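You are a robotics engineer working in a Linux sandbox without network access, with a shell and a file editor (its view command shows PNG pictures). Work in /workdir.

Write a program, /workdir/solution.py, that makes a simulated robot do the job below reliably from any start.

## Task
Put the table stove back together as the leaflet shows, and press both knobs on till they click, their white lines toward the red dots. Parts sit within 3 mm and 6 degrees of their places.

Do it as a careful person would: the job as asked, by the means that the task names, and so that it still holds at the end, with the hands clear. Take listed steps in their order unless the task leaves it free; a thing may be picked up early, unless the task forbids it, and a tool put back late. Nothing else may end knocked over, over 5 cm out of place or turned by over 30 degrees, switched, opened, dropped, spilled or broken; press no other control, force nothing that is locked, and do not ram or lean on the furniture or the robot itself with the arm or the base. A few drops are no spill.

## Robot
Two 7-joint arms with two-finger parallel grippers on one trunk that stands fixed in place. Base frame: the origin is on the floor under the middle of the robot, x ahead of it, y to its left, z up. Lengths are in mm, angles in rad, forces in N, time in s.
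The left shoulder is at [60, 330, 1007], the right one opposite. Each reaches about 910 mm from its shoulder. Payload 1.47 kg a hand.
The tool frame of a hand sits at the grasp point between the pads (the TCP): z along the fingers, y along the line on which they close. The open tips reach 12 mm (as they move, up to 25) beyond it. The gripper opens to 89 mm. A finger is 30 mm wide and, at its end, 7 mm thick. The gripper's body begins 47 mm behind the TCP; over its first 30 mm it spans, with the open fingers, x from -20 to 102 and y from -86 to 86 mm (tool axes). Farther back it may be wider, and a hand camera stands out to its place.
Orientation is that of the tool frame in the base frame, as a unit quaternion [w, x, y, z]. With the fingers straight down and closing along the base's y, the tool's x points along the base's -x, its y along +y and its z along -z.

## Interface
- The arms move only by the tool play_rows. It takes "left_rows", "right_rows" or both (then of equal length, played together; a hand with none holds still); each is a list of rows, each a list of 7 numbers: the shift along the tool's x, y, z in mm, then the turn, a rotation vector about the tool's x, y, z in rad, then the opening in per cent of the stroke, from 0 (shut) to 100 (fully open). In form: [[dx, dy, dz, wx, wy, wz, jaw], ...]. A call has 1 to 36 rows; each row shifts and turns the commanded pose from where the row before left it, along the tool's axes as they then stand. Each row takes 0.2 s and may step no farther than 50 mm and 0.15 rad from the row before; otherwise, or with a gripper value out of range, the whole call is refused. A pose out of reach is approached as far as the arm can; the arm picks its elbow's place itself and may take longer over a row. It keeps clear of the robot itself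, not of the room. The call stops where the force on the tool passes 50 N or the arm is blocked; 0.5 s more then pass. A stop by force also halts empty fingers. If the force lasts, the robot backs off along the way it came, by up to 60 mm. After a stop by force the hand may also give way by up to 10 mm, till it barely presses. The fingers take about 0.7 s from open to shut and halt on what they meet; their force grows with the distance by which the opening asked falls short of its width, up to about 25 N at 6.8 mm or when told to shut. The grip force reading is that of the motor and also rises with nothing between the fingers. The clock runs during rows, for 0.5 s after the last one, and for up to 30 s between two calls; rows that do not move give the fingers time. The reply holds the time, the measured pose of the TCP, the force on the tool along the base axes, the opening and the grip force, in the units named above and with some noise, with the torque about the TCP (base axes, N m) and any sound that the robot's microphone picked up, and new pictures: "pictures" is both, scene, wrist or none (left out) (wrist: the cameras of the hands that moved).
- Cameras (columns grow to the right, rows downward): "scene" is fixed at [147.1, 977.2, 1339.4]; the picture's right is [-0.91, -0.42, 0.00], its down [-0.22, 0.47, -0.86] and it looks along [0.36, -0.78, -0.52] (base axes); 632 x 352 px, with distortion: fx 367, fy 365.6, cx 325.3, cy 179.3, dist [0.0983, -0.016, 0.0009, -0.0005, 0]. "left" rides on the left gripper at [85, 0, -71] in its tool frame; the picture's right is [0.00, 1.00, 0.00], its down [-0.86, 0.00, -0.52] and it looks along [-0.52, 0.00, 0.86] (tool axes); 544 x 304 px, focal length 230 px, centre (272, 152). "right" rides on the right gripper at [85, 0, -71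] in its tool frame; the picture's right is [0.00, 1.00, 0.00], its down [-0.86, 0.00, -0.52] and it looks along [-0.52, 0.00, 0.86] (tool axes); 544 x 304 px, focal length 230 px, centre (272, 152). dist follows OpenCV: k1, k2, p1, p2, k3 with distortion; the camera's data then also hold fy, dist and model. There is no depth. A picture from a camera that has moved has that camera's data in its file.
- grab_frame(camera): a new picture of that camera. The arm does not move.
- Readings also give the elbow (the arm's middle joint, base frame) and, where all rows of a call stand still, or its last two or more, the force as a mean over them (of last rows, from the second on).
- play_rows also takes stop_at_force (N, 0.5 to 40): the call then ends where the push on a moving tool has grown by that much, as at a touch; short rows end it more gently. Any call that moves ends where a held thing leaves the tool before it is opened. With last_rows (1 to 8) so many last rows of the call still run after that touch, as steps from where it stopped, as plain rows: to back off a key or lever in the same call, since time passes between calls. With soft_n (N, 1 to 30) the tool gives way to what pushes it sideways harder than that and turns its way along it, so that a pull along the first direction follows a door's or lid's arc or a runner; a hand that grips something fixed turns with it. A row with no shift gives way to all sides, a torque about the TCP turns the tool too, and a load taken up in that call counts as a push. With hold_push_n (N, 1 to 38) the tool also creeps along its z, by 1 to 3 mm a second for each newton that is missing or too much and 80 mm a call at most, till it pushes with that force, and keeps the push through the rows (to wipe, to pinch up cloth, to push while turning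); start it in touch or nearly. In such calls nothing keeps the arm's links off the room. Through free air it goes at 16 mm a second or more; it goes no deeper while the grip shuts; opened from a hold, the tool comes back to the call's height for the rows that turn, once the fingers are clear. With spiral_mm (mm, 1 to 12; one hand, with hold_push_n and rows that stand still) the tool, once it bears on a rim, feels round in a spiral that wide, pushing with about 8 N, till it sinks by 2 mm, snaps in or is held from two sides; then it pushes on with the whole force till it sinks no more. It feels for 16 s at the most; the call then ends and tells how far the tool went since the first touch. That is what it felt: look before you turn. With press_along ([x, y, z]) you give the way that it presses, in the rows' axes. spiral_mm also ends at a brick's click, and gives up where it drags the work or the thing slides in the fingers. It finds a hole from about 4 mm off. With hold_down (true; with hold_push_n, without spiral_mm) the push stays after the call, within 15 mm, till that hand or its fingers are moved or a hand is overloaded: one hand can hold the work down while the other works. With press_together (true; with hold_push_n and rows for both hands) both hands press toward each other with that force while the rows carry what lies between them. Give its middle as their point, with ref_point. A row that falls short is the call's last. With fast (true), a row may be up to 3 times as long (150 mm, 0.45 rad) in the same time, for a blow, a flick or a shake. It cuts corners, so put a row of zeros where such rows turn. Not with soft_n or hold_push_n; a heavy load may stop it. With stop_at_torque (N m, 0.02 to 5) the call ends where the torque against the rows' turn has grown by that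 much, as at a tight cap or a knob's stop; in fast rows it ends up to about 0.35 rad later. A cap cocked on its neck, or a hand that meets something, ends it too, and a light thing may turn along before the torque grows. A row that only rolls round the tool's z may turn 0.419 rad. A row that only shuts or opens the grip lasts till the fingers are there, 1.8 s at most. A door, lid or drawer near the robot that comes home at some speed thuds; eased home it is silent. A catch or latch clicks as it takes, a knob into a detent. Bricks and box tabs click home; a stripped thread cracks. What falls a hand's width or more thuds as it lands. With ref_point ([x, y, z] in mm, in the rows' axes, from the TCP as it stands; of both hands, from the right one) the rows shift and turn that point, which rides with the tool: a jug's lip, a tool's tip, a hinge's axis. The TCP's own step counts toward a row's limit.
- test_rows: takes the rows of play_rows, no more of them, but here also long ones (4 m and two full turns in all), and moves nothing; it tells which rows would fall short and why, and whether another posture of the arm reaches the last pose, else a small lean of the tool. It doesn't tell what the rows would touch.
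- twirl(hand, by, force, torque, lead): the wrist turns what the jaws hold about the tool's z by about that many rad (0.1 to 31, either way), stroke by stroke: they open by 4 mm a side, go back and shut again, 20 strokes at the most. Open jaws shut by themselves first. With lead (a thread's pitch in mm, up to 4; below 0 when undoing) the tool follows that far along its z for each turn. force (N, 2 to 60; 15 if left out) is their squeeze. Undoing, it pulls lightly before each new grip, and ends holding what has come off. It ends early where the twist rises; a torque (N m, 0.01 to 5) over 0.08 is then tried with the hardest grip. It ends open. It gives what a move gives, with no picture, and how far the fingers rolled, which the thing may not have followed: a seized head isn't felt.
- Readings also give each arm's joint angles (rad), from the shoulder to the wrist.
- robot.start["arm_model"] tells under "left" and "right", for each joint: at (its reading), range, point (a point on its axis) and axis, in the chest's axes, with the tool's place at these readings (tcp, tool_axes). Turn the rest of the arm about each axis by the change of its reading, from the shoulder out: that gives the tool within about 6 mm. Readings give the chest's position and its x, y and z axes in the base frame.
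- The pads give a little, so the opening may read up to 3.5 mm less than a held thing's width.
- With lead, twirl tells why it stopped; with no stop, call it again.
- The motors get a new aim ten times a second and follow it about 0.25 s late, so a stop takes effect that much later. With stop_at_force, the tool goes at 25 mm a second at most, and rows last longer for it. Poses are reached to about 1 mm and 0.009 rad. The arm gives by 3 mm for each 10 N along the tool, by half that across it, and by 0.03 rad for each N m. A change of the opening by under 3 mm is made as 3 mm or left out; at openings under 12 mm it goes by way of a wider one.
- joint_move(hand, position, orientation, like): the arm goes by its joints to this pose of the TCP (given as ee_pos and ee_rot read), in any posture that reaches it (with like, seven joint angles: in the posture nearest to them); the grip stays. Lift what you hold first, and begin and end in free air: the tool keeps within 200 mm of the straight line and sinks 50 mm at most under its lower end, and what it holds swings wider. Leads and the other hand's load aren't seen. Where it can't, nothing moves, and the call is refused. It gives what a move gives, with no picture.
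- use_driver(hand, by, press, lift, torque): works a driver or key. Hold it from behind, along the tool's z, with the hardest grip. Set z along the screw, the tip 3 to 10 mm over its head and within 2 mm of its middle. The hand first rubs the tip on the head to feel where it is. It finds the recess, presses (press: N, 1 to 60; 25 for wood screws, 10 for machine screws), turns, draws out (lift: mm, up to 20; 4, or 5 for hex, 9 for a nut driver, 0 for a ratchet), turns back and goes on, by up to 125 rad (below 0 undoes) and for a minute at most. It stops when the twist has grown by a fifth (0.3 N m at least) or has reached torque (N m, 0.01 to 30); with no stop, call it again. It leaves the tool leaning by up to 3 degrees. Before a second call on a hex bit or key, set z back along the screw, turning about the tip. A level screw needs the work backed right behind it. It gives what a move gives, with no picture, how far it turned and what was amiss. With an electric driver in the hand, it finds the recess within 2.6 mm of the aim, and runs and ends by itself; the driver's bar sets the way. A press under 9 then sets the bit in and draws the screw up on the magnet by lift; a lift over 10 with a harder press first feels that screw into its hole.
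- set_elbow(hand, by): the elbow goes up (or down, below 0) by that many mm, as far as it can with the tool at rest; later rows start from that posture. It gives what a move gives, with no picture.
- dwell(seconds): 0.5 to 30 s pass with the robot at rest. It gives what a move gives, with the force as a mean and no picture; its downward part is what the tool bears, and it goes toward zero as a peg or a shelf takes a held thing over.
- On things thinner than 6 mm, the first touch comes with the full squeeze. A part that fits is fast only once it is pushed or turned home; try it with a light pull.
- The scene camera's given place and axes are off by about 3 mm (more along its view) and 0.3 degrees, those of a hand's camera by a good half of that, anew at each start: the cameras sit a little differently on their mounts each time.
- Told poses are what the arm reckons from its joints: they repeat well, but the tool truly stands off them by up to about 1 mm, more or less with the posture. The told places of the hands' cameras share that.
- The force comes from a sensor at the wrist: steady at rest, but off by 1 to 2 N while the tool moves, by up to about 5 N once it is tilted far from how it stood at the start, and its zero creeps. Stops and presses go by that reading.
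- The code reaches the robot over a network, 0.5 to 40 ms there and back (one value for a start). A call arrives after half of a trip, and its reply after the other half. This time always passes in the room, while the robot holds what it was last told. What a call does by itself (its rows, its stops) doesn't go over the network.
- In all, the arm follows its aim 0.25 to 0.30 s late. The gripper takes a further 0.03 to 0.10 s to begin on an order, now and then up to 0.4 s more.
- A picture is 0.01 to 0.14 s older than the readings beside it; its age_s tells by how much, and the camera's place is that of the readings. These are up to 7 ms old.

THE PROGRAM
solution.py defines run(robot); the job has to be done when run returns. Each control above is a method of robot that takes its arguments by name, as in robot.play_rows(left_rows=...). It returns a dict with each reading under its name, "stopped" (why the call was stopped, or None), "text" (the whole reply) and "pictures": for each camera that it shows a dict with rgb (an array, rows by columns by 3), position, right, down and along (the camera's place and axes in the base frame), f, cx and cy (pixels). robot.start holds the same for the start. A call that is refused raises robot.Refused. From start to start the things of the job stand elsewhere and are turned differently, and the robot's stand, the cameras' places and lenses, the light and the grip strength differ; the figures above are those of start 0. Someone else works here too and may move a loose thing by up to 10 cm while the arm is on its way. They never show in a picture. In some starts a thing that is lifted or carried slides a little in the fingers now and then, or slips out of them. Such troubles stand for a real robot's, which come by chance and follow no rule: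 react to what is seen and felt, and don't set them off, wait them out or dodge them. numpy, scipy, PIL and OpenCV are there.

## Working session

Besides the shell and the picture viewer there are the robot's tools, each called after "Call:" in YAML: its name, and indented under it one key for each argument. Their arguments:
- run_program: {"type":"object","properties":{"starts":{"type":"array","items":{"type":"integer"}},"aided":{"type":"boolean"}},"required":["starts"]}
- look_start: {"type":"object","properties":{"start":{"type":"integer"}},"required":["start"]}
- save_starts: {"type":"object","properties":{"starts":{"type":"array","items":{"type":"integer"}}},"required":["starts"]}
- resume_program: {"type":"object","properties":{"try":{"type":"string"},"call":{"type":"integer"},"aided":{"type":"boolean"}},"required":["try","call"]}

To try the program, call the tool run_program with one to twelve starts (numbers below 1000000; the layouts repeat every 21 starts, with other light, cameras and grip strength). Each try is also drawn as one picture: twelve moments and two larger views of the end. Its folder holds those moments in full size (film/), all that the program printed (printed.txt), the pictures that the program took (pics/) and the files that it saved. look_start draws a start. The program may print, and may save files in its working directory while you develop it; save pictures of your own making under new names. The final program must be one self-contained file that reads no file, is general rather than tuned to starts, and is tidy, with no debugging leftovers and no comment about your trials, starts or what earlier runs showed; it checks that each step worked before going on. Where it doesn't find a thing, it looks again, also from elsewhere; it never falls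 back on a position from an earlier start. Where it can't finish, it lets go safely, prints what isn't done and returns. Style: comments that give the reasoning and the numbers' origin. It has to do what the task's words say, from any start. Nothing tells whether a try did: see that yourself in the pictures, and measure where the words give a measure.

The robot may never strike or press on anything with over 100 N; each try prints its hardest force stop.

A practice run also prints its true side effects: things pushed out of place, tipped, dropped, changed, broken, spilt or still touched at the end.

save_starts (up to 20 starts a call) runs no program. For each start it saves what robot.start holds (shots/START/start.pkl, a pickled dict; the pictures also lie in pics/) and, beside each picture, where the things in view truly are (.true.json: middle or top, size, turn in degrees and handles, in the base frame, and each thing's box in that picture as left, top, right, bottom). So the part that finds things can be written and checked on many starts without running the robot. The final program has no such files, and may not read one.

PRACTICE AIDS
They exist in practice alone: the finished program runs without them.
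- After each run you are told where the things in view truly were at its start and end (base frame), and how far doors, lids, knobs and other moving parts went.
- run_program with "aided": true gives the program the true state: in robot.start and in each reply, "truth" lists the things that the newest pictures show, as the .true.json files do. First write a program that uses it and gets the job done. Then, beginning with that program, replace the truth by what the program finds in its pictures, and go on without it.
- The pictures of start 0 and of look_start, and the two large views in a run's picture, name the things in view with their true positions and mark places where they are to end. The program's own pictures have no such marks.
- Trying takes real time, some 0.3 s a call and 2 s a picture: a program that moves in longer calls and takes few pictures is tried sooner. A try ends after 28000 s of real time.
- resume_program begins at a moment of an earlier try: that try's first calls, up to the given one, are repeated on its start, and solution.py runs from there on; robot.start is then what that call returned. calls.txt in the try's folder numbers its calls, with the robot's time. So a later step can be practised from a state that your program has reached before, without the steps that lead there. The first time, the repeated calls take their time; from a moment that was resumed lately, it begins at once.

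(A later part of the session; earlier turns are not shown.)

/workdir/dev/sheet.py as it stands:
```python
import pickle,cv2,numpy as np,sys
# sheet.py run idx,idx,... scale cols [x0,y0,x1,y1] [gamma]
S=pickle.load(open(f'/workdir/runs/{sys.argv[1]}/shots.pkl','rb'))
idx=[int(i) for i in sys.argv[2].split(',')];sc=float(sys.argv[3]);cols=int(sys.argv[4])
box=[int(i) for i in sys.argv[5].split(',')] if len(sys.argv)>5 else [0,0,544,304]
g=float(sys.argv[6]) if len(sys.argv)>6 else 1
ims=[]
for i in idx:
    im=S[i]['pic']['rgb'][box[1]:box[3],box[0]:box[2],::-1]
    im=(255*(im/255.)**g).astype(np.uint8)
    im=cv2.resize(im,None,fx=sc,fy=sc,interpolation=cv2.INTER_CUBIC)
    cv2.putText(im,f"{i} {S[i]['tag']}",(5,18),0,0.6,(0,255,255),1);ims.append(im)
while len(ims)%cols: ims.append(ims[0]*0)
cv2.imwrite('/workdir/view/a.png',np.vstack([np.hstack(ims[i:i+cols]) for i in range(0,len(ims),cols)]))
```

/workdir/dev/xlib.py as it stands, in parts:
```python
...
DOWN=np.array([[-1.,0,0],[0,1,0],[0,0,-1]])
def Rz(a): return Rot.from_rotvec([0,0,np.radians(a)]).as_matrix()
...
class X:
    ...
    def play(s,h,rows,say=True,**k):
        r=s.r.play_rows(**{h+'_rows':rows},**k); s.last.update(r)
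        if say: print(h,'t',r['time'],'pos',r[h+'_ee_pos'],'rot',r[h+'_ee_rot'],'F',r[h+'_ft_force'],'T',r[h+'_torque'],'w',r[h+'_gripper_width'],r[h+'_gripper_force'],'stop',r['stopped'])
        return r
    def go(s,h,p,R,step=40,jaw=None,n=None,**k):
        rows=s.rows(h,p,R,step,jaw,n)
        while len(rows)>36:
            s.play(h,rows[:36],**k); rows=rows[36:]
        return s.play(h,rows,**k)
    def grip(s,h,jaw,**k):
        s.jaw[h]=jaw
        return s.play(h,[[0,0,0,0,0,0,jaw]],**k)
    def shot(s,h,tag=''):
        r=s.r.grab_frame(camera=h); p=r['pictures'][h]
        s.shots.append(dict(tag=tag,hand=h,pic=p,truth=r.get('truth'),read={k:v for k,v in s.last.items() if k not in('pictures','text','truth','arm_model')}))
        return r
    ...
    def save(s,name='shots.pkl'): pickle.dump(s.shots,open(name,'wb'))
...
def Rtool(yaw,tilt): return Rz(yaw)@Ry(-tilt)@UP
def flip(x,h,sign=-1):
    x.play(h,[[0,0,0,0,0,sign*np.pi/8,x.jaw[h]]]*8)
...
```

View /workdir/view/a.png

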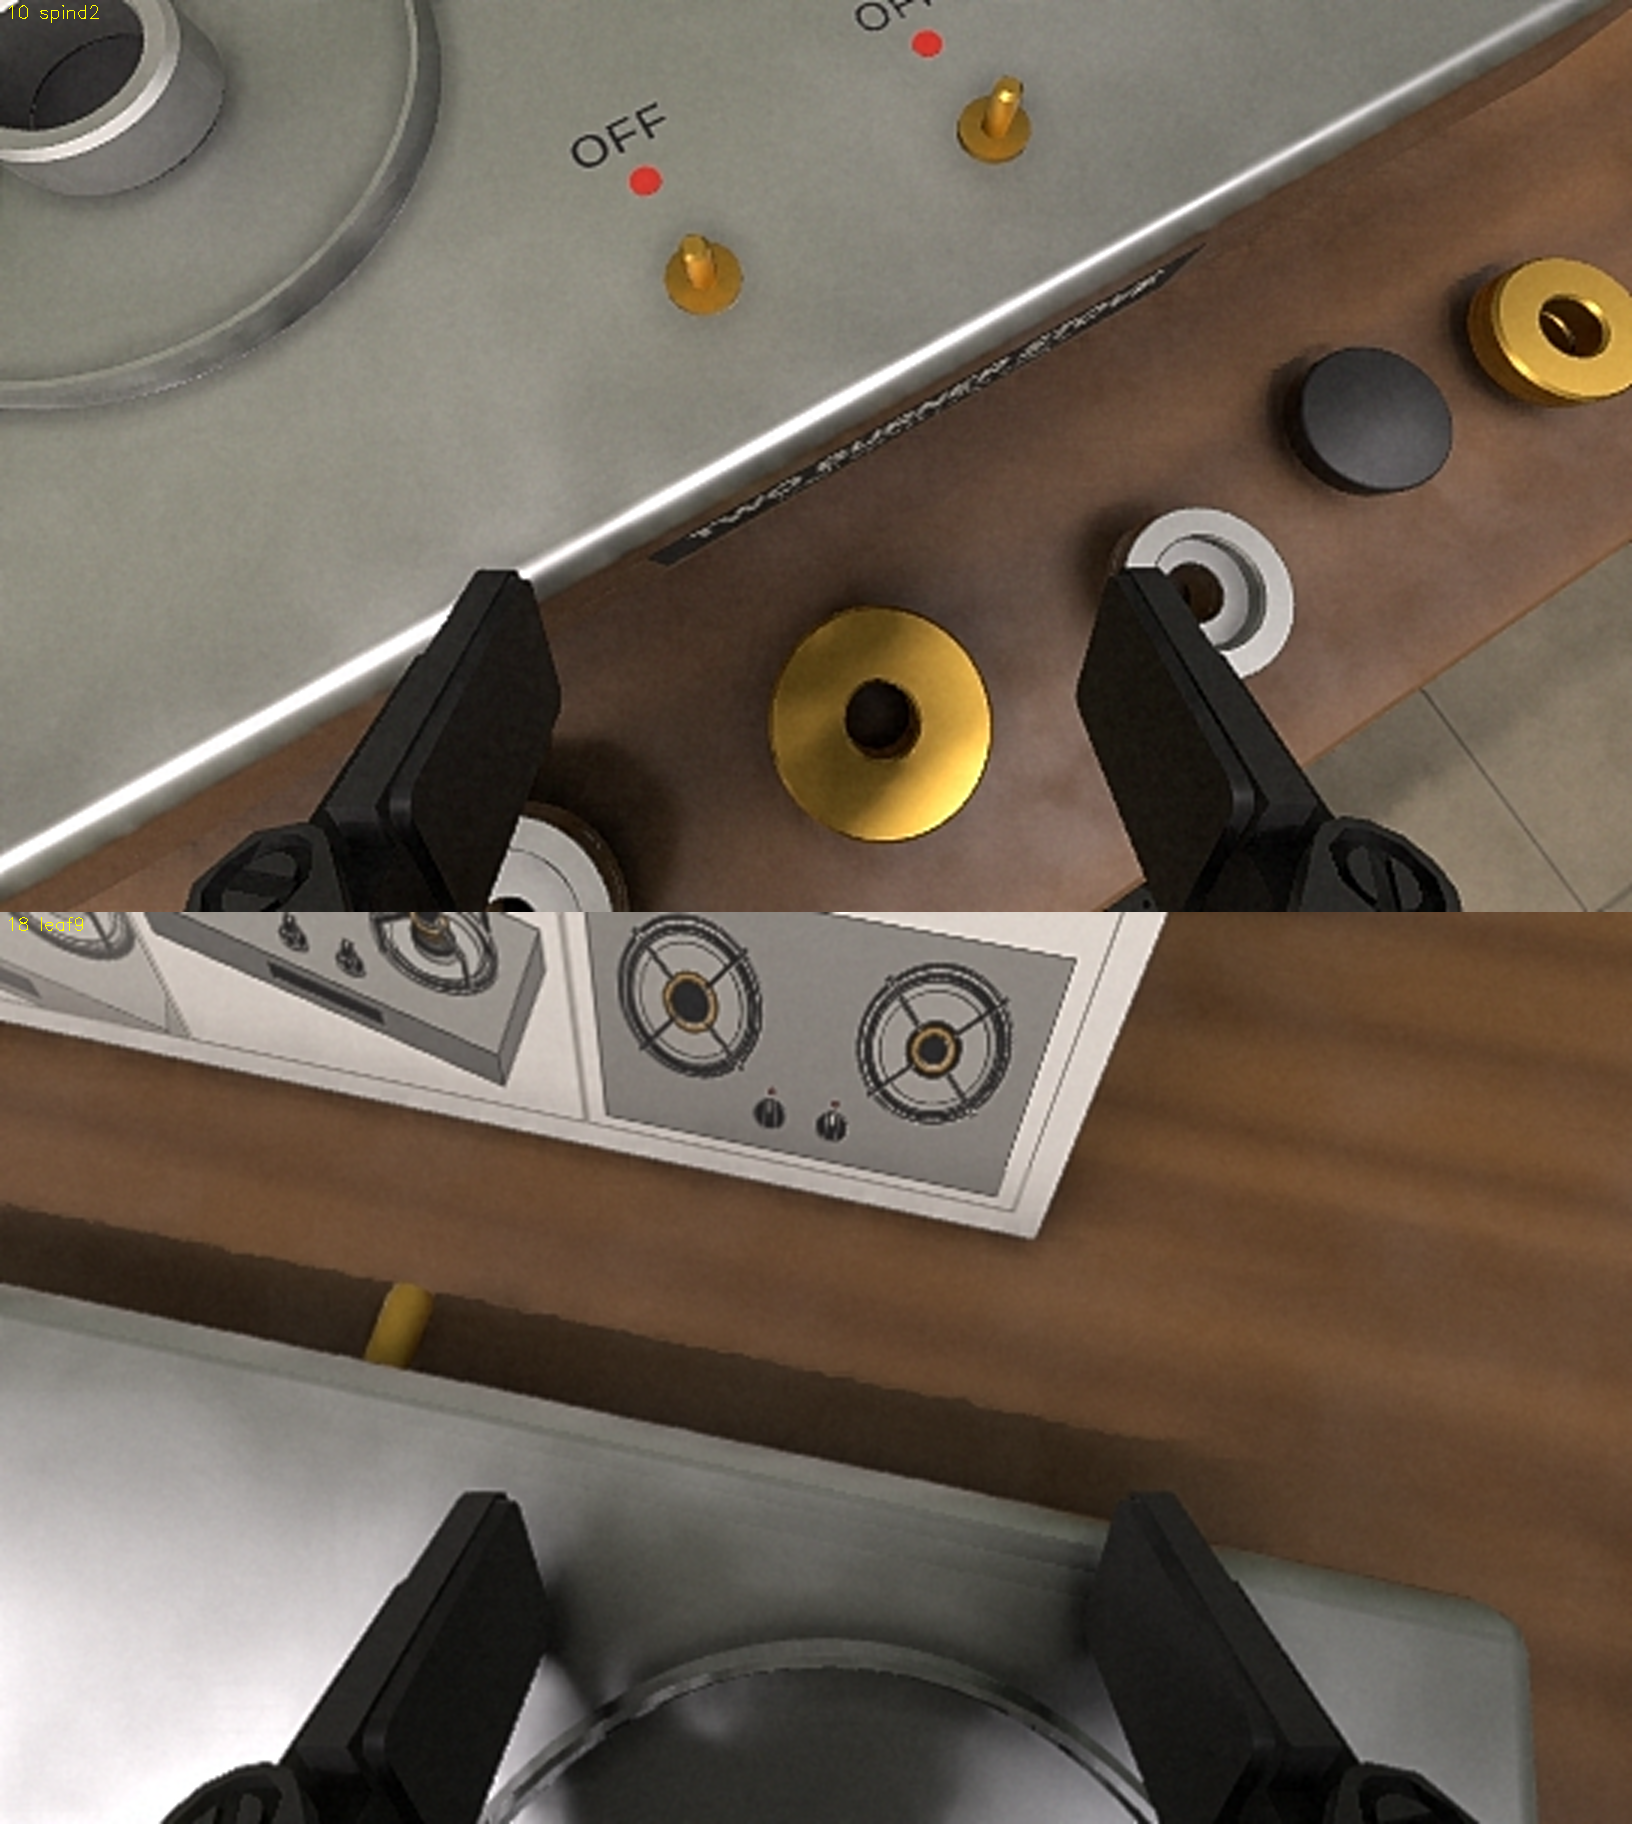

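```bash
cd /workdir && cat > dev/e4.py <<'E'
def run(robot):
    x=X(robot)
    flip(x,'left')
    h='left'
    x.go(h,[465,370,800],Rtool(0,0))
    for tilt,jaws in ((0,(100,80,65,50,35,15,0)),(10,(50,)),(20,(50,)),(30,(50,)),(40,(50,))):
      for jaw in jaws:
        R=Rtool(0,tilt)
        x.go(h,[465,370,775],R,jaw=jaw,say=False)
        x.play(h,[[0,0,0,0,0,0,jaw]]*3,say=False)
        x.shot(h,f'j{jaw}t{tilt}')
        r=x.go(h,[465,370,745],R,n=30,stop_at_force=3,say=False)
        r2=robot.dwell(seconds=0.5)
        print(tilt,jaw,r[h+'_gripper_width'],r[h+'_ee_pos'],r[h+'_ft_force'],r2[h+'_ee_pos'],r2[h+'_ft_force'],r['time'],r['stopped'])
    print(r['text']); print(r2['text'])
    x.go(h,[465,370,800],Rtool(0,0))
    x.save()
E
cat dev/xlib.py dev/e4.py > solution.py
```

```text
(no output)
```

Call:
run_program:
  starts: [0]

```text
start 0: the program ran to its end; ended at 75 s after 58 calls; force stops 0; side effects: none; picture: runs/006_start0/film.png
truly, at the start (base frame, mm): drip dish middle [547.0, 513.0, 746.0], turned -134.0 degrees; large burner cup middle [463.0, 150.0, 752.0], turned -73.0 degrees; large burner ring middle [458.0, 48.0, 748.0], turned -122.0 degrees; large burner cap middle [457.0, -118.0, 748.0], turned -112.0 degrees; pan support middle [759.0, 481.0, 769.0], turned -78.0 degrees; drip dish middle [535.0, -450.0, 746.0], turned -34.0 degrees; small burner cup middle [444.0, -41.0, 752.0], turned -112.0 degrees; small burner ring middle [449.0, -187.0, 748.0], turned -86.0 degrees; small burner cap middle [429.0, 238.0, 748.0], turned -72.0 degrees; pan support middle [745.0, -411.0, 769.0], turned 17.0 degrees; stove knob middle [619.0, 344.0, 752.0], turned 118.0 degrees; stove knob middle [465.0, -285.0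, 752.0], turned -77.0 degrees; table stove middle [652.0, 0.0, 783.0], turned -90.0 degrees
truly, at the end (base frame, mm): drip dish middle [547.0, 513.0, 746.0], turned -134.0 degrees; large burner cup middle [463.0, 150.0, 752.0], turned -73.0 degrees; large burner ring middle [458.0, 48.0, 748.0], turned -122.0 degrees; large burner cap middle [457.0, -118.0, 748.0], turned -112.0 degrees; pan support middle [759.0, 481.0, 769.0], turned -78.0 degrees; drip dish middle [535.0, -450.0, 746.0], turned -34.0 degrees; small burner cup middle [444.0, -41.0, 752.0], turned -112.0 degrees; small burner ring middle [449.0, -187.0, 748.0], turned -86.0 degrees; small burner cap middle [429.0, 238.0, 748.0], turned -72.0 degrees; pan support middle [745.0, -411.0, 769.0], turned 17.0 degrees; stove knob middle [619.0, 344.0, 752.0], turned 118.0 degrees; stove knob middle [465.0, -285.0, 752.0], turned -77.0 degrees; table stove middle [652.0, 0.0, 783.0], turned -90.0 degrees
eft hand): the force on the tool changed by as much as was asked; the commanded pose now lies on the row's line, as far along as the tool got
30 50 44.8 [464.9, 370.4, 768.2] [0.2, 0.5, 0.5] [464.9, 370.4, 768.1] [0.3, 0.6, 0.6] 66.6 stopped in row 9 (left hand): the force on the tool changed by as much as was asked; the commanded pose now lies on the row's line, as far along as the tool got
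40 50 44.8 [465.3, 369.7, 767.9] [0.5, 0.7, -0.1] [465.3, 369.7, 767.9] [0.4, 0.7, 0.0] 72.1 stopped in row 10 (left hand): the force on the tool changed by as much as was asked; the commanded pose now lies on the row's line, as far along as the tool got
time: 72.1
left_ee_pos: [465.3, 369.7, 767.9]
left_ee_rot: [-0.001, 0.941, 0.0, 0.34]
left_ft_force: [0.5, 0.7, -0.1]
left_torque: [-0.08, 0.06, -0.06]
left_gripper_width: 44.8
left_gripper_force: 0.0
left_joint angles: [-0.897, 0.52, 0.784, 2.878, 0.222, -0.824, -0.522]
left_elbow: [199.9, 445.9, 1243.0]
right_ee_pos: [352.0, -172.1, 1100.2]
right_ee_rot: [0.001, 0.0, 1.0, 0.0]
right_ft_force: [-0.1, 0.0, 0.0]
right_torque: [-0.01, -0.02, 0.0]
right_gripper_width: 88.7
right_gripper_force: 0.1
right_joint angles: [1.101, -0.553, -0.431, 2.112, -0.223, 1.541, -2.407]
right_elbow: [27.9, -440.9, 1281.1]
left joints allow a turn about the tool's z of: [4.538, -5.061]
chest position: [0.1, -0.1, 1007.1]
chest axes: [[1.0, 0.0, 0.0], [0.0, 1.0, 0.0], [0.0, 0.0, 1.0]]
stopped in row 10 (left hand): the force on the tool changed by as much as was asked; the commanded pose now lies on the row's line, as far along as the tool got
time: 73.1
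left_ee_pos: [465.3, 369.7, 767.9]
left_ee_rot: [-0.001, 0.941, 0.0, 0.34]
left_ft_force: [0.4, 0.7, 0.0]
left_mean force: [0.36, 0.69, -0.1]
left_torque: [-0.08, 0.05, -0.06]
left_gripper_width: 44.8
left_gripper_force: 0.1
left_joint angles: [-0.897, 0.52, 0.784, 2.878, 0.222, -0.824, -0.522]
left_elbow: [199.9, 445.9, 1243.0]
right_ee_pos: [352.0, -172.1, 1100.2]
right_ee_rot: [0.001, 0.0, 1.0, 0.0]
right_ft_force: [0.0, -0.1, -0.2]
right_mean force: [-0.06, -0.04, -0.16]
right_torque: [0.01, 0.01, 0.0]
right_gripper_width: 88.7
right_gripper_force: 0.1
right_joint angles: [1.101, -0.553, -0.431, 2.112, -0.223, 1.541, -2.407]
right_elbow: [27.9, -440.9, 1281.1]
chest position: [0.1, -0.1, 1007.1]
chest axes: [[1.0, 0.0, 0.0], [0.0, 1.0, 0.0], [0.0, 0.0, 1.0]]
left t 74.8 pos [463.6, 370.7, 799.9] rot [-0.001, 1.0, 0.001, 0.001] F [0.0, 0.9, -0.2] T [-0.13, 0.0, 0.0] w 44.8 0.1 stop None
```

```bash
cd /workdir && cut -c1-220 runs/006_start0/printed.txt | head -16
```

```text
left t 2.2 pos [412.9, 210.1, 1059.3] rot [0.001, 1.0, 0.002, -0.001] F [-0.4, 0.4, 0.0] T [-0.05, -0.06, 0.01] w 88.7 0.0 stop None
left t 4.3 pos [465.8, 370.0, 800.4] rot [0.002, 1.0, -0.001, -0.002] F [0.2, -0.1, -0.1] T [0.01, 0.01, 0.0] w 88.7 0.0 stop None
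0 100 88.7 [465.5, 369.9, 752.7] [0.1, 0.2, 0.4] [465.5, 370.0, 752.7] [0.0, 0.4, 0.3] 11.6 stopped in row 25 (left hand): the force on the tool changed by as much as was asked; the commanded pose now lies on the row's l
0 80 70.7 [465.1, 370.4, 758.7] [-0.1, 0.5, 1.0] [465.1, 370.4, 758.7] [-0.5, 0.4, 1.1] 18.6 stopped in row 18 (left hand): the force on the tool changed by as much as was asked; the commanded pose now lies on the row's 
0 65 58.0 [465.2, 370.0, 761.8] [-0.1, 0.4, 0.1] [465.1, 370.0, 761.7] [-0.1, 0.4, 0.3] 25.1 stopped in row 15 (left hand): the force on the tool changed by as much as was asked; the commanded pose now lies on the row's 
0 50 43.9 [464.9, 369.9, 764.0] [-0.1, 0.6, 0.3] [464.9, 369.9, 764.0] [0.0, 0.4, 0.4] 31.1 stopped in row 13 (left hand): the force on the tool changed by as much as was asked; the commanded pose now lies on the row's l
0 35 30.8 [465.2, 369.9, 765.2] [-0.4, 0.5, 0.4] [465.2, 369.9, 765.2] [-0.4, 0.4, 0.2] 37.3 stopped in row 11 (left hand): the force on the tool changed by as much as was asked; the commanded pose now lies on the row's 
0 15 12.8 [464.9, 369.9, 765.5] [0.0, 0.3, 0.3] [464.9, 369.9, 765.5] [-0.1, 0.4, 0.2] 43.5 stopped in row 11 (left hand): the force on the tool changed by as much as was asked; the commanded pose now lies on the row's l
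0 0 0.0 [465.1, 369.9, 764.6] [0.0, -0.1, 0.3] [465.1, 369.9, 764.6] [0.0, 0.0, 0.3] 49.9 stopped in row 13 (left hand): the force on the tool changed by as much as was asked; the commanded pose now lies on the row's lin
10 50 44.8 [463.7, 370.4, 766.1] [-0.1, 0.3, 0.2] [463.8, 370.5, 766.2] [-0.2, 0.5, 0.2] 55.6 stopped in row 11 (left hand): the force on the tool changed by as much as was asked; the commanded pose now lies on the row's
20 50 44.8 [465.2, 369.7, 767.4] [0.2, 0.7, 0.2] [465.2, 369.7, 767.4] [0.2, 0.7, 0.3] 61.1 stopped in row 10 (left hand): the force on the tool changed by as much as was asked; the commanded pose now lies on the row's l
30 50 44.8 [464.9, 370.4, 768.2] [0.2, 0.5, 0.5] [464.9, 370.4, 768.1] [0.3, 0.6, 0.6] 66.6 stopped in row 9 (left hand): the force on the tool changed by as much as was asked; the commanded pose now lies on the row's li
40 50 44.8 [465.3, 369.7, 767.9] [0.5, 0.7, -0.1] [465.3, 369.7, 767.9] [0.4, 0.7, 0.0] 72.1 stopped in row 10 (left hand): the force on the tool changed by as much as was asked; the commanded pose now lies on the row's 
time: 72.1
left_ee_pos: [465.3, 369.7, 767.9]
left_ee_rot: [-0.001, 0.941, 0.0, 0.34]
```

```bash
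cd /workdir && cat >> dev/xlib.py <<'E'
def tip(w): return 25.5-53.8+np.sqrt(53.8**2-((w-19)/2)**2)
def camgo(x,h,target,dist,R,off=0,**k):
    a=np.radians(31.15-off)
    al=R@np.array([-np.sin(a),0,np.cos(a)])
    cam=np.array(target,float)-al*dist
    x.go(h,cam-R@np.array([85,0,-71.]),R,**k)
    for l in x.last['text'].split('\n'):
        if 'reach' in l: print('   ',l)
E
cat > dev/e5.py <<'E'
def run(robot):
    x=X(robot)
    x.go('right',[352,-400,1100],DOWN,say=False)
    flip(x,'left'); flip(x,'right',1)
    h='left'
    S=np.array([450,60,1090.])
    Rr=Rtool(90,100)
    x.go('right',[450,-200,1100],Rtool(90,50),say=False)
    camgo(x,'right',S,135,Rr,off=21)
    items=[('lcup',[463,150],764,56,10,0),('lring',[458,48],756,58,6,0),('scap',[429,238],756,32,5,0),('knob',[619,344],764,13,15,28),('dish',[547,513],753,57,9,0),('supp',None,798,5,10,0)]
    for name,c,top,w,depth,yaw in items:
        if name=='supp':
            a=np.radians(180-33); c=[759+45*np.cos(a),481+45*np.sin(a)]; yaw=-33
        R=Rtool(yaw,0)
        p=np.array([*c,top-depth+tip(w)])
        x.go(h,[p[0],p[1],950],R,jaw=min(100,(w+22)/0.887),say=False)
        x.go(h,p+[0,0,30],R,say=False); x.shot(h,name+' above')
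        x.go(h,p,R,step=10,say=False)
        f0=robot.dwell(seconds=0.5)[h+'_mean force']
        x.grip(h,0); x.shot(h,name+' held')
        x.go(h,p+[0,0,40],R,step=10,say=False)
        r=robot.dwell(seconds=1); print(name,'weight',np.array(r[h+'_mean force'])-f0,r[h+'_torque'],r[h+'_gripper_width'])
        x.shot(h,name+' lifted')
        x.go(h,[p[0],p[1],1000],R,say=False)
        big={'dish':50,'supp':50}.get(name,0)
        q=S+[0,big,tip(w)+(30 if name=='supp' else 0)]
        x.go(h,q,Rtool(90,0)@Rz(0) if name!='supp' else Rtool(0,0),say=False)
        x.shot('right',name+' side'); x.shot(h,name+' carried')
        if name!='supp':
            x.go(h,q+[0,10,-10],Rtool(90,-45),say=False)
            x.shot('right',name+' under')
            if name=='knob':
                x.go(h,q+[0,-10,-20],Rtool(90,-75),say=False)
                x.shot('right',name+' under')
            x.go(h,q,Rtool(90,0),say=False)
            if name=='knob':
                x.go(h,q,Rtool(20,0),say=False)
                x.shot('right',name+' side')
        x.go(h,[p[0],p[1],1000],R,say=False)
        x.go(h,p+[0,0,15],R,say=False)
        x.go(h,p+[0,0,-3],R,step=3,stop_at_force=3)
        x.grip(h,min(100,(w+22)/0.887),say=False)
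        x.go(h,[p[0],p[1],950],R,say=False)
    x.save()
E
cat dev/xlib.py dev/e5.py > solution.py; python3 - <<'E'
import numpy as np
# support's arm direction from picture 5
print(np.degrees(np.arctan2(1305-1245,190-95)))
E
```

```text
32.27564431457763
```

Call:
run_program:
  starts: [0]
  aided: true

```text
start 0: the program ran to its end; ended at 174 s after 138 calls; force stops 0; side effects: none; picture: runs/007_start0/film.png
truly, at the start (base frame, mm): drip dish middle [547.0, 513.0, 746.0], turned -134.0 degrees; large burner cup middle [463.0, 150.0, 752.0], turned -73.0 degrees; large burner ring middle [458.0, 48.0, 748.0], turned -122.0 degrees; large burner cap middle [457.0, -118.0, 748.0], turned -112.0 degrees; pan support middle [759.0, 481.0, 769.0], turned -78.0 degrees; drip dish middle [535.0, -450.0, 746.0], turned -34.0 degrees; small burner cup middle [444.0, -41.0, 752.0], turned -112.0 degrees; small burner ring middle [449.0, -187.0, 748.0], turned -86.0 degrees; small burner cap middle [429.0, 238.0, 748.0], turned -72.0 degrees; pan support middle [745.0, -411.0, 769.0], turned 17.0 degrees; stove knob middle [619.0, 344.0, 752.0], turned 118.0 degrees; stove knob middle [465.0, -285.0, 752.0], turned -77.0 degrees; table stove middle [652.0, 0.0, 783.0], turned -90.0 degrees
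truly, at the end (base frame, mm): drip dish middle [547.0, 512.0, 746.0], turned -134.0 degrees; large burner cup middle [463.0, 150.0, 752.0], turned -73.0 degrees; large burner ring middle [458.0, 48.0, 748.0], turned -122.0 degrees; large burner cap middle [457.0, -118.0, 748.0], turned -112.0 degrees; pan support middle [758.0, 481.0, 769.0], turned -78.0 degrees; small burner cup middle [444.0, -41.0, 752.0], turned -112.0 degrees; small burner ring middle [449.0, -187.0, 748.0], turned -86.0 degrees; small burner cap middle [429.0, 237.0, 748.0], turned -73.0 degrees; pan support middle [745.0, -411.0, 769.0], turned 17.0 degrees; stove knob middle [619.0, 343.0, 752.0], turned 118.0 degrees; stove knob middle [465.0, -285.0, 752.0], turned -77.0 degrees; table stove middle [652.0, 0.0, 783.0], turned -90.0 degrees
ed by as much as was asked; the commanded pose now lies on the row's line, as far along as the tool got
left t 44.7 pos [458.3, 48.1, 772.4] rot [0.001, 1.0, -0.001, 0.0] F [-0.4, 1.1, 0.1] T [-0.15, -0.05, 0.0] w 58.0 24.1 stop None
lring weight [-0.05 -0.49 -2.5 ] [-0.07, -0.04, 0.01] 58.0
left t 62.5 pos [458.2, 48.6, 772.6] rot [-0.001, 1.0, 0.0, 0.001] F [-0.8, 0.7, -1.9] T [-0.14, -0.1, 0.0] w 58.0 25.1 stop stopped in row 7 (left hand): the force on the tool changed by as much as was asked; the commanded pose now lies on the row's line, as far along as the tool got
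left t 71.3 pos [429.4, 237.3, 775.8] rot [0.002, 1.0, -0.001, 0.004] F [-0.3, 0.6, -0.1] T [-0.09, -0.04, 0.0] w 30.4 24.8 stop None
scap weight [ 0.16 -0.05 -0.74] [-0.08, 0.0, 0.0] 30.4
left t 89.1 pos [429.6, 237.7, 775.9] rot [-0.002, 1.0, -0.004, 0.003] F [-0.4, 0.2, 0.4] T [-0.03, -0.04, 0.0] w 30.4 24.7 stop stopped in row 7 (left hand): the force on the tool changed by as much as was asked; the commanded pose now lies on the row's line, as far along as the tool got
left t 98.5 pos [619.3, 343.9, 774.3] rot [-0.001, 0.971, 0.24, 0.001] F [-0.2, 0.2, 0.0] T [-0.04, -0.02, 0.0] w 13.1 24.2 stop None
knob weight [-0.27  0.35 -0.3 ] [-0.07, -0.07, 0.0] 13.1
left t 119.9 pos [620.0, 344.0, 774.4] rot [0.0, 0.971, 0.241, 0.0] F [-0.6, 0.6, 0.6] T [-0.09, -0.05, 0.01] w 12.8 24.7 stop stopped in row 6 (left hand): the force on the tool changed by as much as was asked; the commanded pose now lies on the row's line, as far along as the tool got
left t 129.4 pos [546.6, 512.0, 765.6] rot [0.0, 1.0, -0.001, -0.001] F [-0.2, 0.7, 0.4] T [-0.11, 0.01, 0.0] w 54.0 25.4 stop None
dish weight [-0.52 -0.12 -0.57] [-0.07, -0.08, 0.0] 54.0
left t 147.2 pos [546.6, 512.5, 765.6] rot [0.0, 1.0, -0.002, -0.001] F [0.2, 1.2, 0.1] T [-0.18, 0.02, 0.01] w 54.0 24.8 stop stopped in row 6 (left hand): the force on the tool changed by as much as was asked; the commanded pose now lies on the row's line, as far along as the tool got
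left t 156.7 pos [722.0, 506.0, 814.1] rot [-0.001, 0.959, -0.285, 0.002] F [-0.4, 0.1, -0.1] T [-0.05, -0.11, -0.01] w 4.9 24.0 stop None
supp weight [ 0.24  0.   -1.08] [-0.02, 0.05, 0.0] 4.9
left t 171.8 pos [721.6, 505.8, 814.6] rot [0.0, 0.958, -0.287, -0.001] F [-0.5, 0.4, -0.7] T [-0.05, -0.05, 0.01] w 4.9 23.8 stop stopped in row 6 (left hand): the force on the tool changed by as much as was asked; the commanded pose now lies on the row's line, as far along as the tool got
```

```bash
cd /workdir && cut -c1-220 runs/007_start0/printed.txt | head -40; python3 -c "
import pickle
S=pickle.load(open('runs/007_start0/shots.pkl','rb'))
print([(i,s['tag']) for i,s in enumerate(S)])"
```

```text
left t 3.9 pos [412.8, 209.6, 1059.5] rot [0.001, 1.0, 0.002, -0.001] F [0.2, -0.2, 0.4] T [0.01, 0.04, 0.0] w 88.7 0.0 stop None
right t 6.0 pos [351.8, -399.9, 1100.2] rot [0.001, 1.0, -0.003, -0.002] F [-0.1, 0.0, 0.2] T [0.0, -0.01, 0.0] w 88.7 0.1 stop None
right t 11.1 pos [449.6, 9.8, 1019.3] rot [-0.541, 0.455, 0.455, 0.542] F [-0.4, 0.6, -0.2] T [0.02, -0.02, -0.06] w 88.7 0.0 stop None
left t 17.9 pos [462.6, 150.5, 775.4] rot [0.0, 1.0, 0.002, 0.001] F [0.0, 0.4, 0.2] T [-0.08, 0.02, 0.01] w 54.4 25.0 stop None
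lcup weight [-0.12 -0.67 -1.01] [0.0, 0.0, 0.0] 54.4
left t 36.0 pos [463.5, 150.0, 775.5] rot [0.001, 1.0, -0.001, -0.001] F [-0.3, 0.4, 0.4] T [-0.02, -0.02, 0.0] w 54.4 24.6 stop stopped in row 7 (left hand): the force on the tool changed by as much as was asked; the co
left t 44.7 pos [458.3, 48.1, 772.4] rot [0.001, 1.0, -0.001, 0.0] F [-0.4, 1.1, 0.1] T [-0.15, -0.05, 0.0] w 58.0 24.1 stop None
lring weight [-0.05 -0.49 -2.5 ] [-0.07, -0.04, 0.01] 58.0
left t 62.5 pos [458.2, 48.6, 772.6] rot [-0.001, 1.0, 0.0, 0.001] F [-0.8, 0.7, -1.9] T [-0.14, -0.1, 0.0] w 58.0 25.1 stop stopped in row 7 (left hand): the force on the tool changed by as much as was asked; the comman
left t 71.3 pos [429.4, 237.3, 775.8] rot [0.002, 1.0, -0.001, 0.004] F [-0.3, 0.6, -0.1] T [-0.09, -0.04, 0.0] w 30.4 24.8 stop None
scap weight [ 0.16 -0.05 -0.74] [-0.08, 0.0, 0.0] 30.4
left t 89.1 pos [429.6, 237.7, 775.9] rot [-0.002, 1.0, -0.004, 0.003] F [-0.4, 0.2, 0.4] T [-0.03, -0.04, 0.0] w 30.4 24.7 stop stopped in row 7 (left hand): the force on the tool changed by as much as was asked; the co
left t 98.5 pos [619.3, 343.9, 774.3] rot [-0.001, 0.971, 0.24, 0.001] F [-0.2, 0.2, 0.0] T [-0.04, -0.02, 0.0] w 13.1 24.2 stop None
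knob weight [-0.27  0.35 -0.3 ] [-0.07, -0.07, 0.0] 13.1
left t 119.9 pos [620.0, 344.0, 774.4] rot [0.0, 0.971, 0.241, 0.0] F [-0.6, 0.6, 0.6] T [-0.09, -0.05, 0.01] w 12.8 24.7 stop stopped in row 6 (left hand): the force on the tool changed by as much as was asked; the comm
left t 129.4 pos [546.6, 512.0, 765.6] rot [0.0, 1.0, -0.001, -0.001] F [-0.2, 0.7, 0.4] T [-0.11, 0.01, 0.0] w 54.0 25.4 stop None
dish weight [-0.52 -0.12 -0.57] [-0.07, -0.08, 0.0] 54.0
left t 147.2 pos [546.6, 512.5, 765.6] rot [0.0, 1.0, -0.002, -0.001] F [0.2, 1.2, 0.1] T [-0.18, 0.02, 0.01] w 54.0 24.8 stop stopped in row 6 (left hand): the force on the tool changed by as much as was asked; the comm
left t 156.7 pos [722.0, 506.0, 814.1] rot [-0.001, 0.959, -0.285, 0.002] F [-0.4, 0.1, -0.1] T [-0.05, -0.11, -0.01] w 4.9 24.0 stop None
supp weight [ 0.24  0.   -1.08] [-0.02, 0.05, 0.0] 4.9
left t 171.8 pos [721.6, 505.8, 814.6] rot [0.0, 0.958, -0.287, -0.001] F [-0.5, 0.4, -0.7] T [-0.05, -0.05, 0.01] w 4.9 23.8 stop stopped in row 6 (left hand): the force on the tool changed by as much as was asked; the 
[(0, 'lcup above'), (1, 'lcup held'), (2, 'lcup lifted'), (3, 'lcup side'), (4, 'lcup carried'), (5, 'lcup under'), (6, 'lring above'), (7, 'lring held'), (8, 'lring lifted'), (9, 'lring side'), (10, 'lring carried'), (11, 'lring under'), (12, 'scap above'), (13, 'scap held'), (14, 'scap lifted'), (15, 'scap side'), (16, 'scap carried'), (17, 'scap under'), (18, 'knob above'), (19, 'knob held'), (20, 'knob lifted'), (21, 'knob side'), (22, 'knob carried'), (23, 'knob under'), (24, 'knob under'), (25, 'knob side'), (26, 'dish above'), (27, 'dish held'), (28, 'dish lifted'), (29, 'dish side'), (30, 'dish carried'), (31, 'dish under'), (32, 'supp above'), (33, 'supp held'), (34, 'supp lifted'),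 (35, 'supp side'), (36, 'supp carried')]
```

```bash
cd /workdir && python3 dev/sheet.py 007_start0 3,9,15,21,25,5,11,17,23,24 2.6 5 207,0,337,150 0.6; cp view/a.png view/b.png; python3 dev/sheet.py 007_start0 29,31,35,2,8,14,20,28,34 1.6 3 102,0,442,304 0.7
```

```text
(no output)
```

View /workdir/view/b.png

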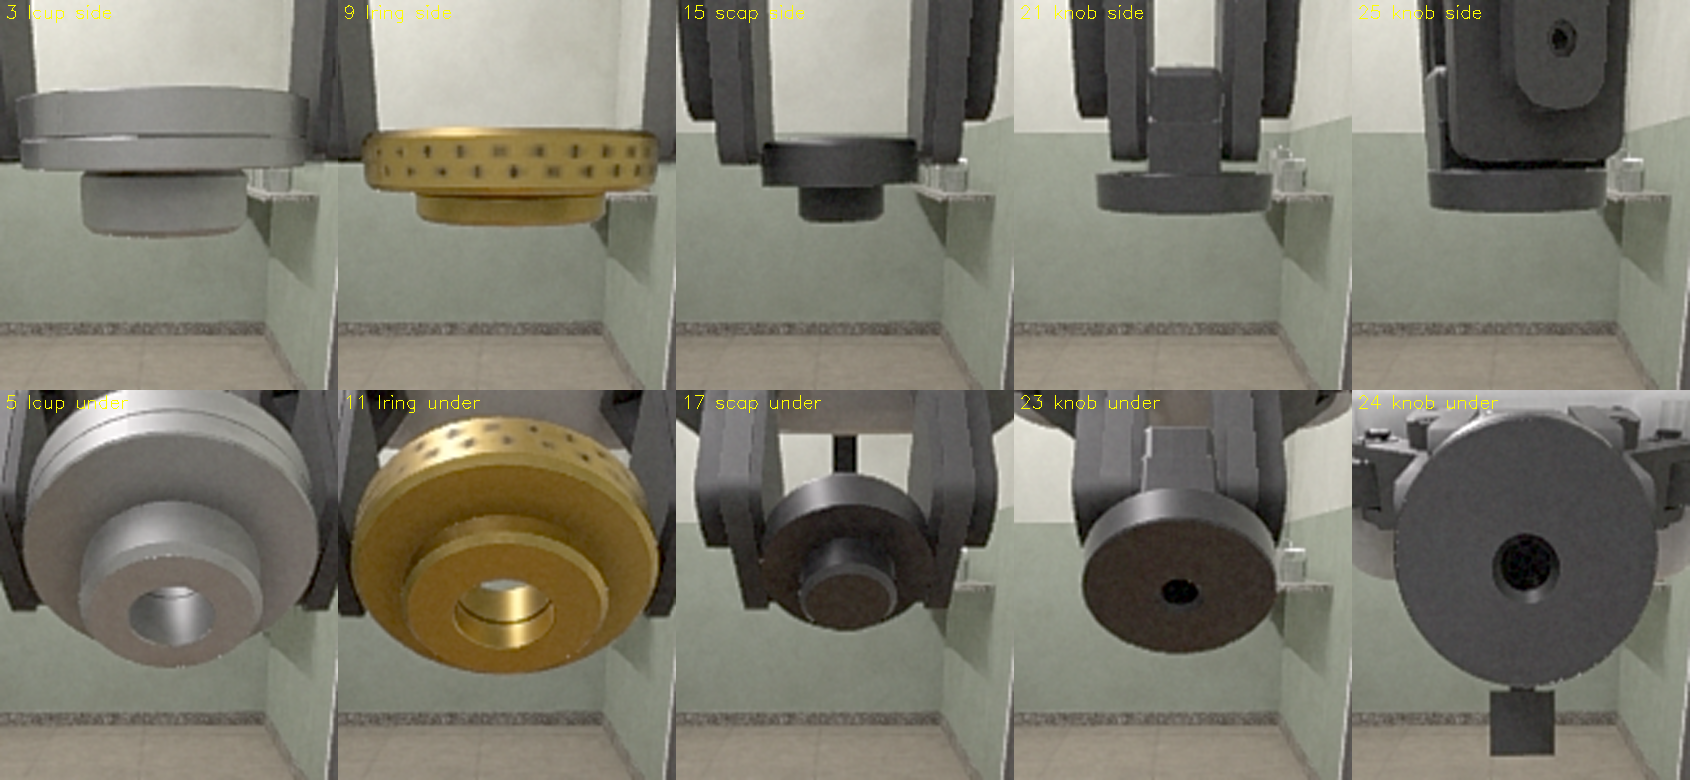

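View /workdir/view/a.png

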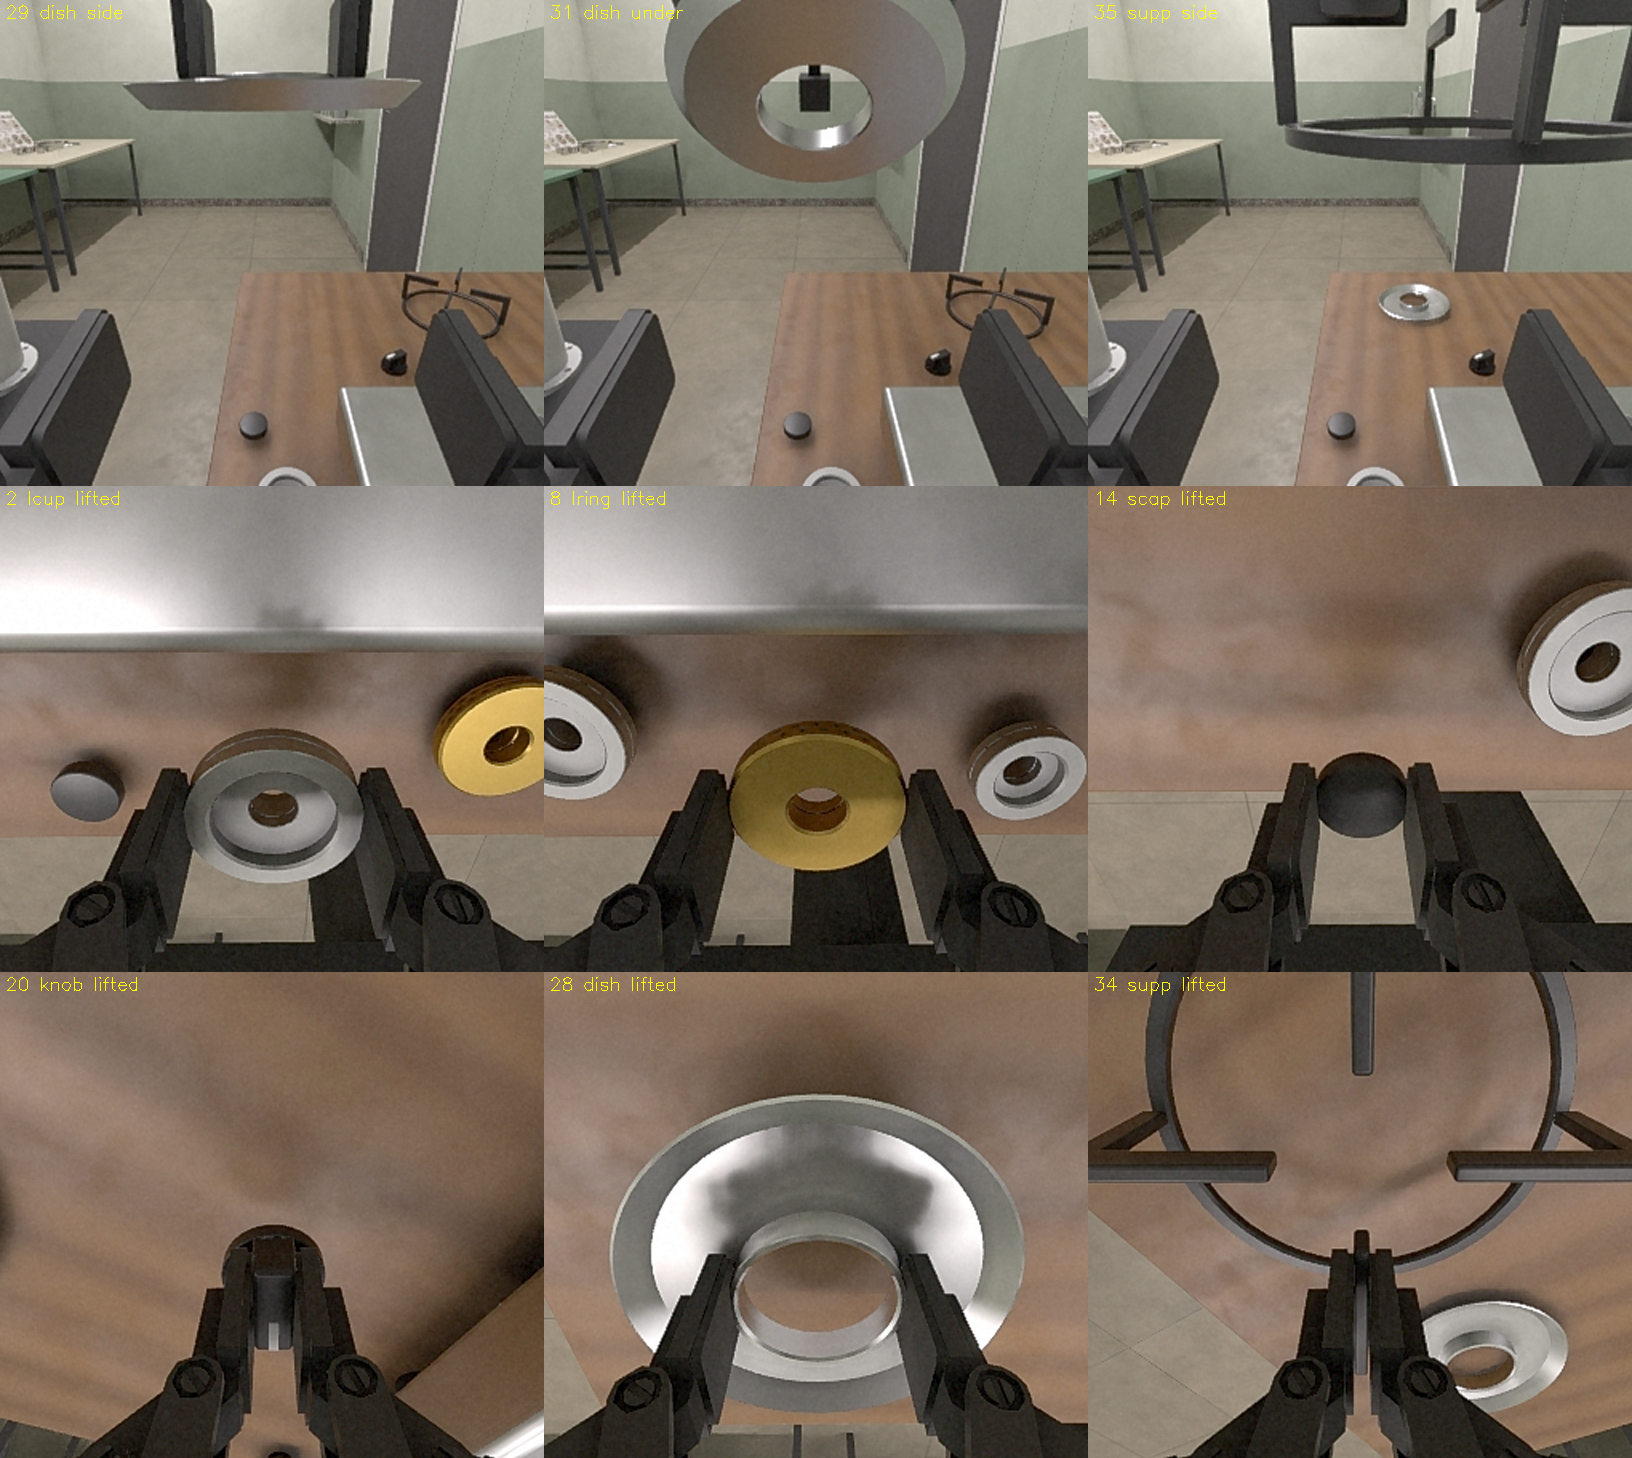

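```bash
cd /workdir && cat > dev/e6.py <<'E'
def run(robot):
    x=X(robot)
    T=[t for t in robot.start['truth'] if t['name']=='table stove'][0]['centre']
    sx,sy=T[0],T[1]
    x.go('right',[352,-400,1100],DOWN,say=False)
    flip(x,'left'); flip(x,'right',1)
    for h,sg in (('left',1),('right',-1)):
        x.go(h,[500,sg*150+sy,980],Rtool(0,0),say=False)
        tg=np.array([sx-75,sy,810])
        for yaw,tilt,d in ((0,31,300),(0,31,170),(0,0,170),(60,0,180),(120,0,180),(60,0,260),(-60,0,260),(-60,0,180),(-120,0,180),(-160,0,180),(-90,10,160),(-30,35,160)):
            camgo(x,h,tg,d,Rtool(sg*yaw,tilt),off=5,say=False); x.shot(h,f'dots {yaw} {tilt} {d}')
        for side in (sg,-sg):
          tg=np.array([sx+15,sy+side*125,820])
          for yaw,tilt,d in ((-25,31,170),(-25,31,260),(-30,15,170)) + (((30,0,180),(-90,0,180)) if side==sg else ()):
            camgo(x,h,tg,d,Rtool(sg*yaw,tilt),off=5,say=False); x.shot(h,f'seat{side} {yaw} {tilt} {d}')
        R=Rtool(0,0)
        x.go(h,[sx-60,sy+sg*150,900],R,jaw=0,say=False)
        for name,p in (('top',[sx-85,sy+sg*150]),('seat',[sx+15,sy+sg*125+sg*17]),('rim',[sx+15,sy+sg*(125+68)]),('spindle',[sx-90,sy+sg*35]),('table',[sx-190,sg*370])):
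            z=865 if name!='table' else 778
            x.go(h,[*p,880],R,say=False);x.go(h,[*p,z],R,say=False)
            r=x.go(h,[*p,z-36],R,n=18,stop_at_force=2,say=False)
            print(h,name,r[h+'_ee_pos'],round(r[h+'_ee_pos'][2]-24.6,1),r[h+'_ft_force'],bool(r['stopped']))
            x.go(h,[*p,880],R,say=False)
        x.go(h,[400,sg*400,1050],R,jaw=100,say=False)
    x.save()
E
cat dev/xlib.py dev/e6.py > solution.py
python3 - <<'E'
import pickle,numpy as np
S=pickle.load(open('/workdir/runs/005_start0/shots.pkl','rb'))
def onz(p,u,v,z):
    d=p['right']*(u-p['cx'])/p['f']+p['down']*(v-p['cy'])/p['f']+p['along'];o=p['position'];return o+d*(z-o[2])/d[2]
print(onz(S[7]['pic'],(1204-816)/1.5,(717-456)/1.5,826))
print(onz(S[9]['pic'],(1175-816)/1.5,(1209-912)/1.5,810),onz(S[9]['pic'],(1311-816)/1.5,(1129-912)/1.5,810))
print(onz(S[9]['pic'],(1144-816)/1.5,(1157-912)/1.5,808),onz(S[9]['pic'],(1281-816)/1.5,(1079-912)/1.5,808))
E
```

```text
[662.90569179 127.25318315 826.        ]
[559.8920158   35.00081531 810.        ] [560.58332469 -38.64282082 810.        ]
[588.28909503  35.89207392 808.        ] [587.94885142 -38.62100393 808.        ]
```

```bash
cd /workdir && sed -i 's/sx+15/sx+11/g; s/sx-90/sx-92/' dev/e6.py && cat dev/xlib.py dev/e6.py > solution.py
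```

```text
(no output)
```

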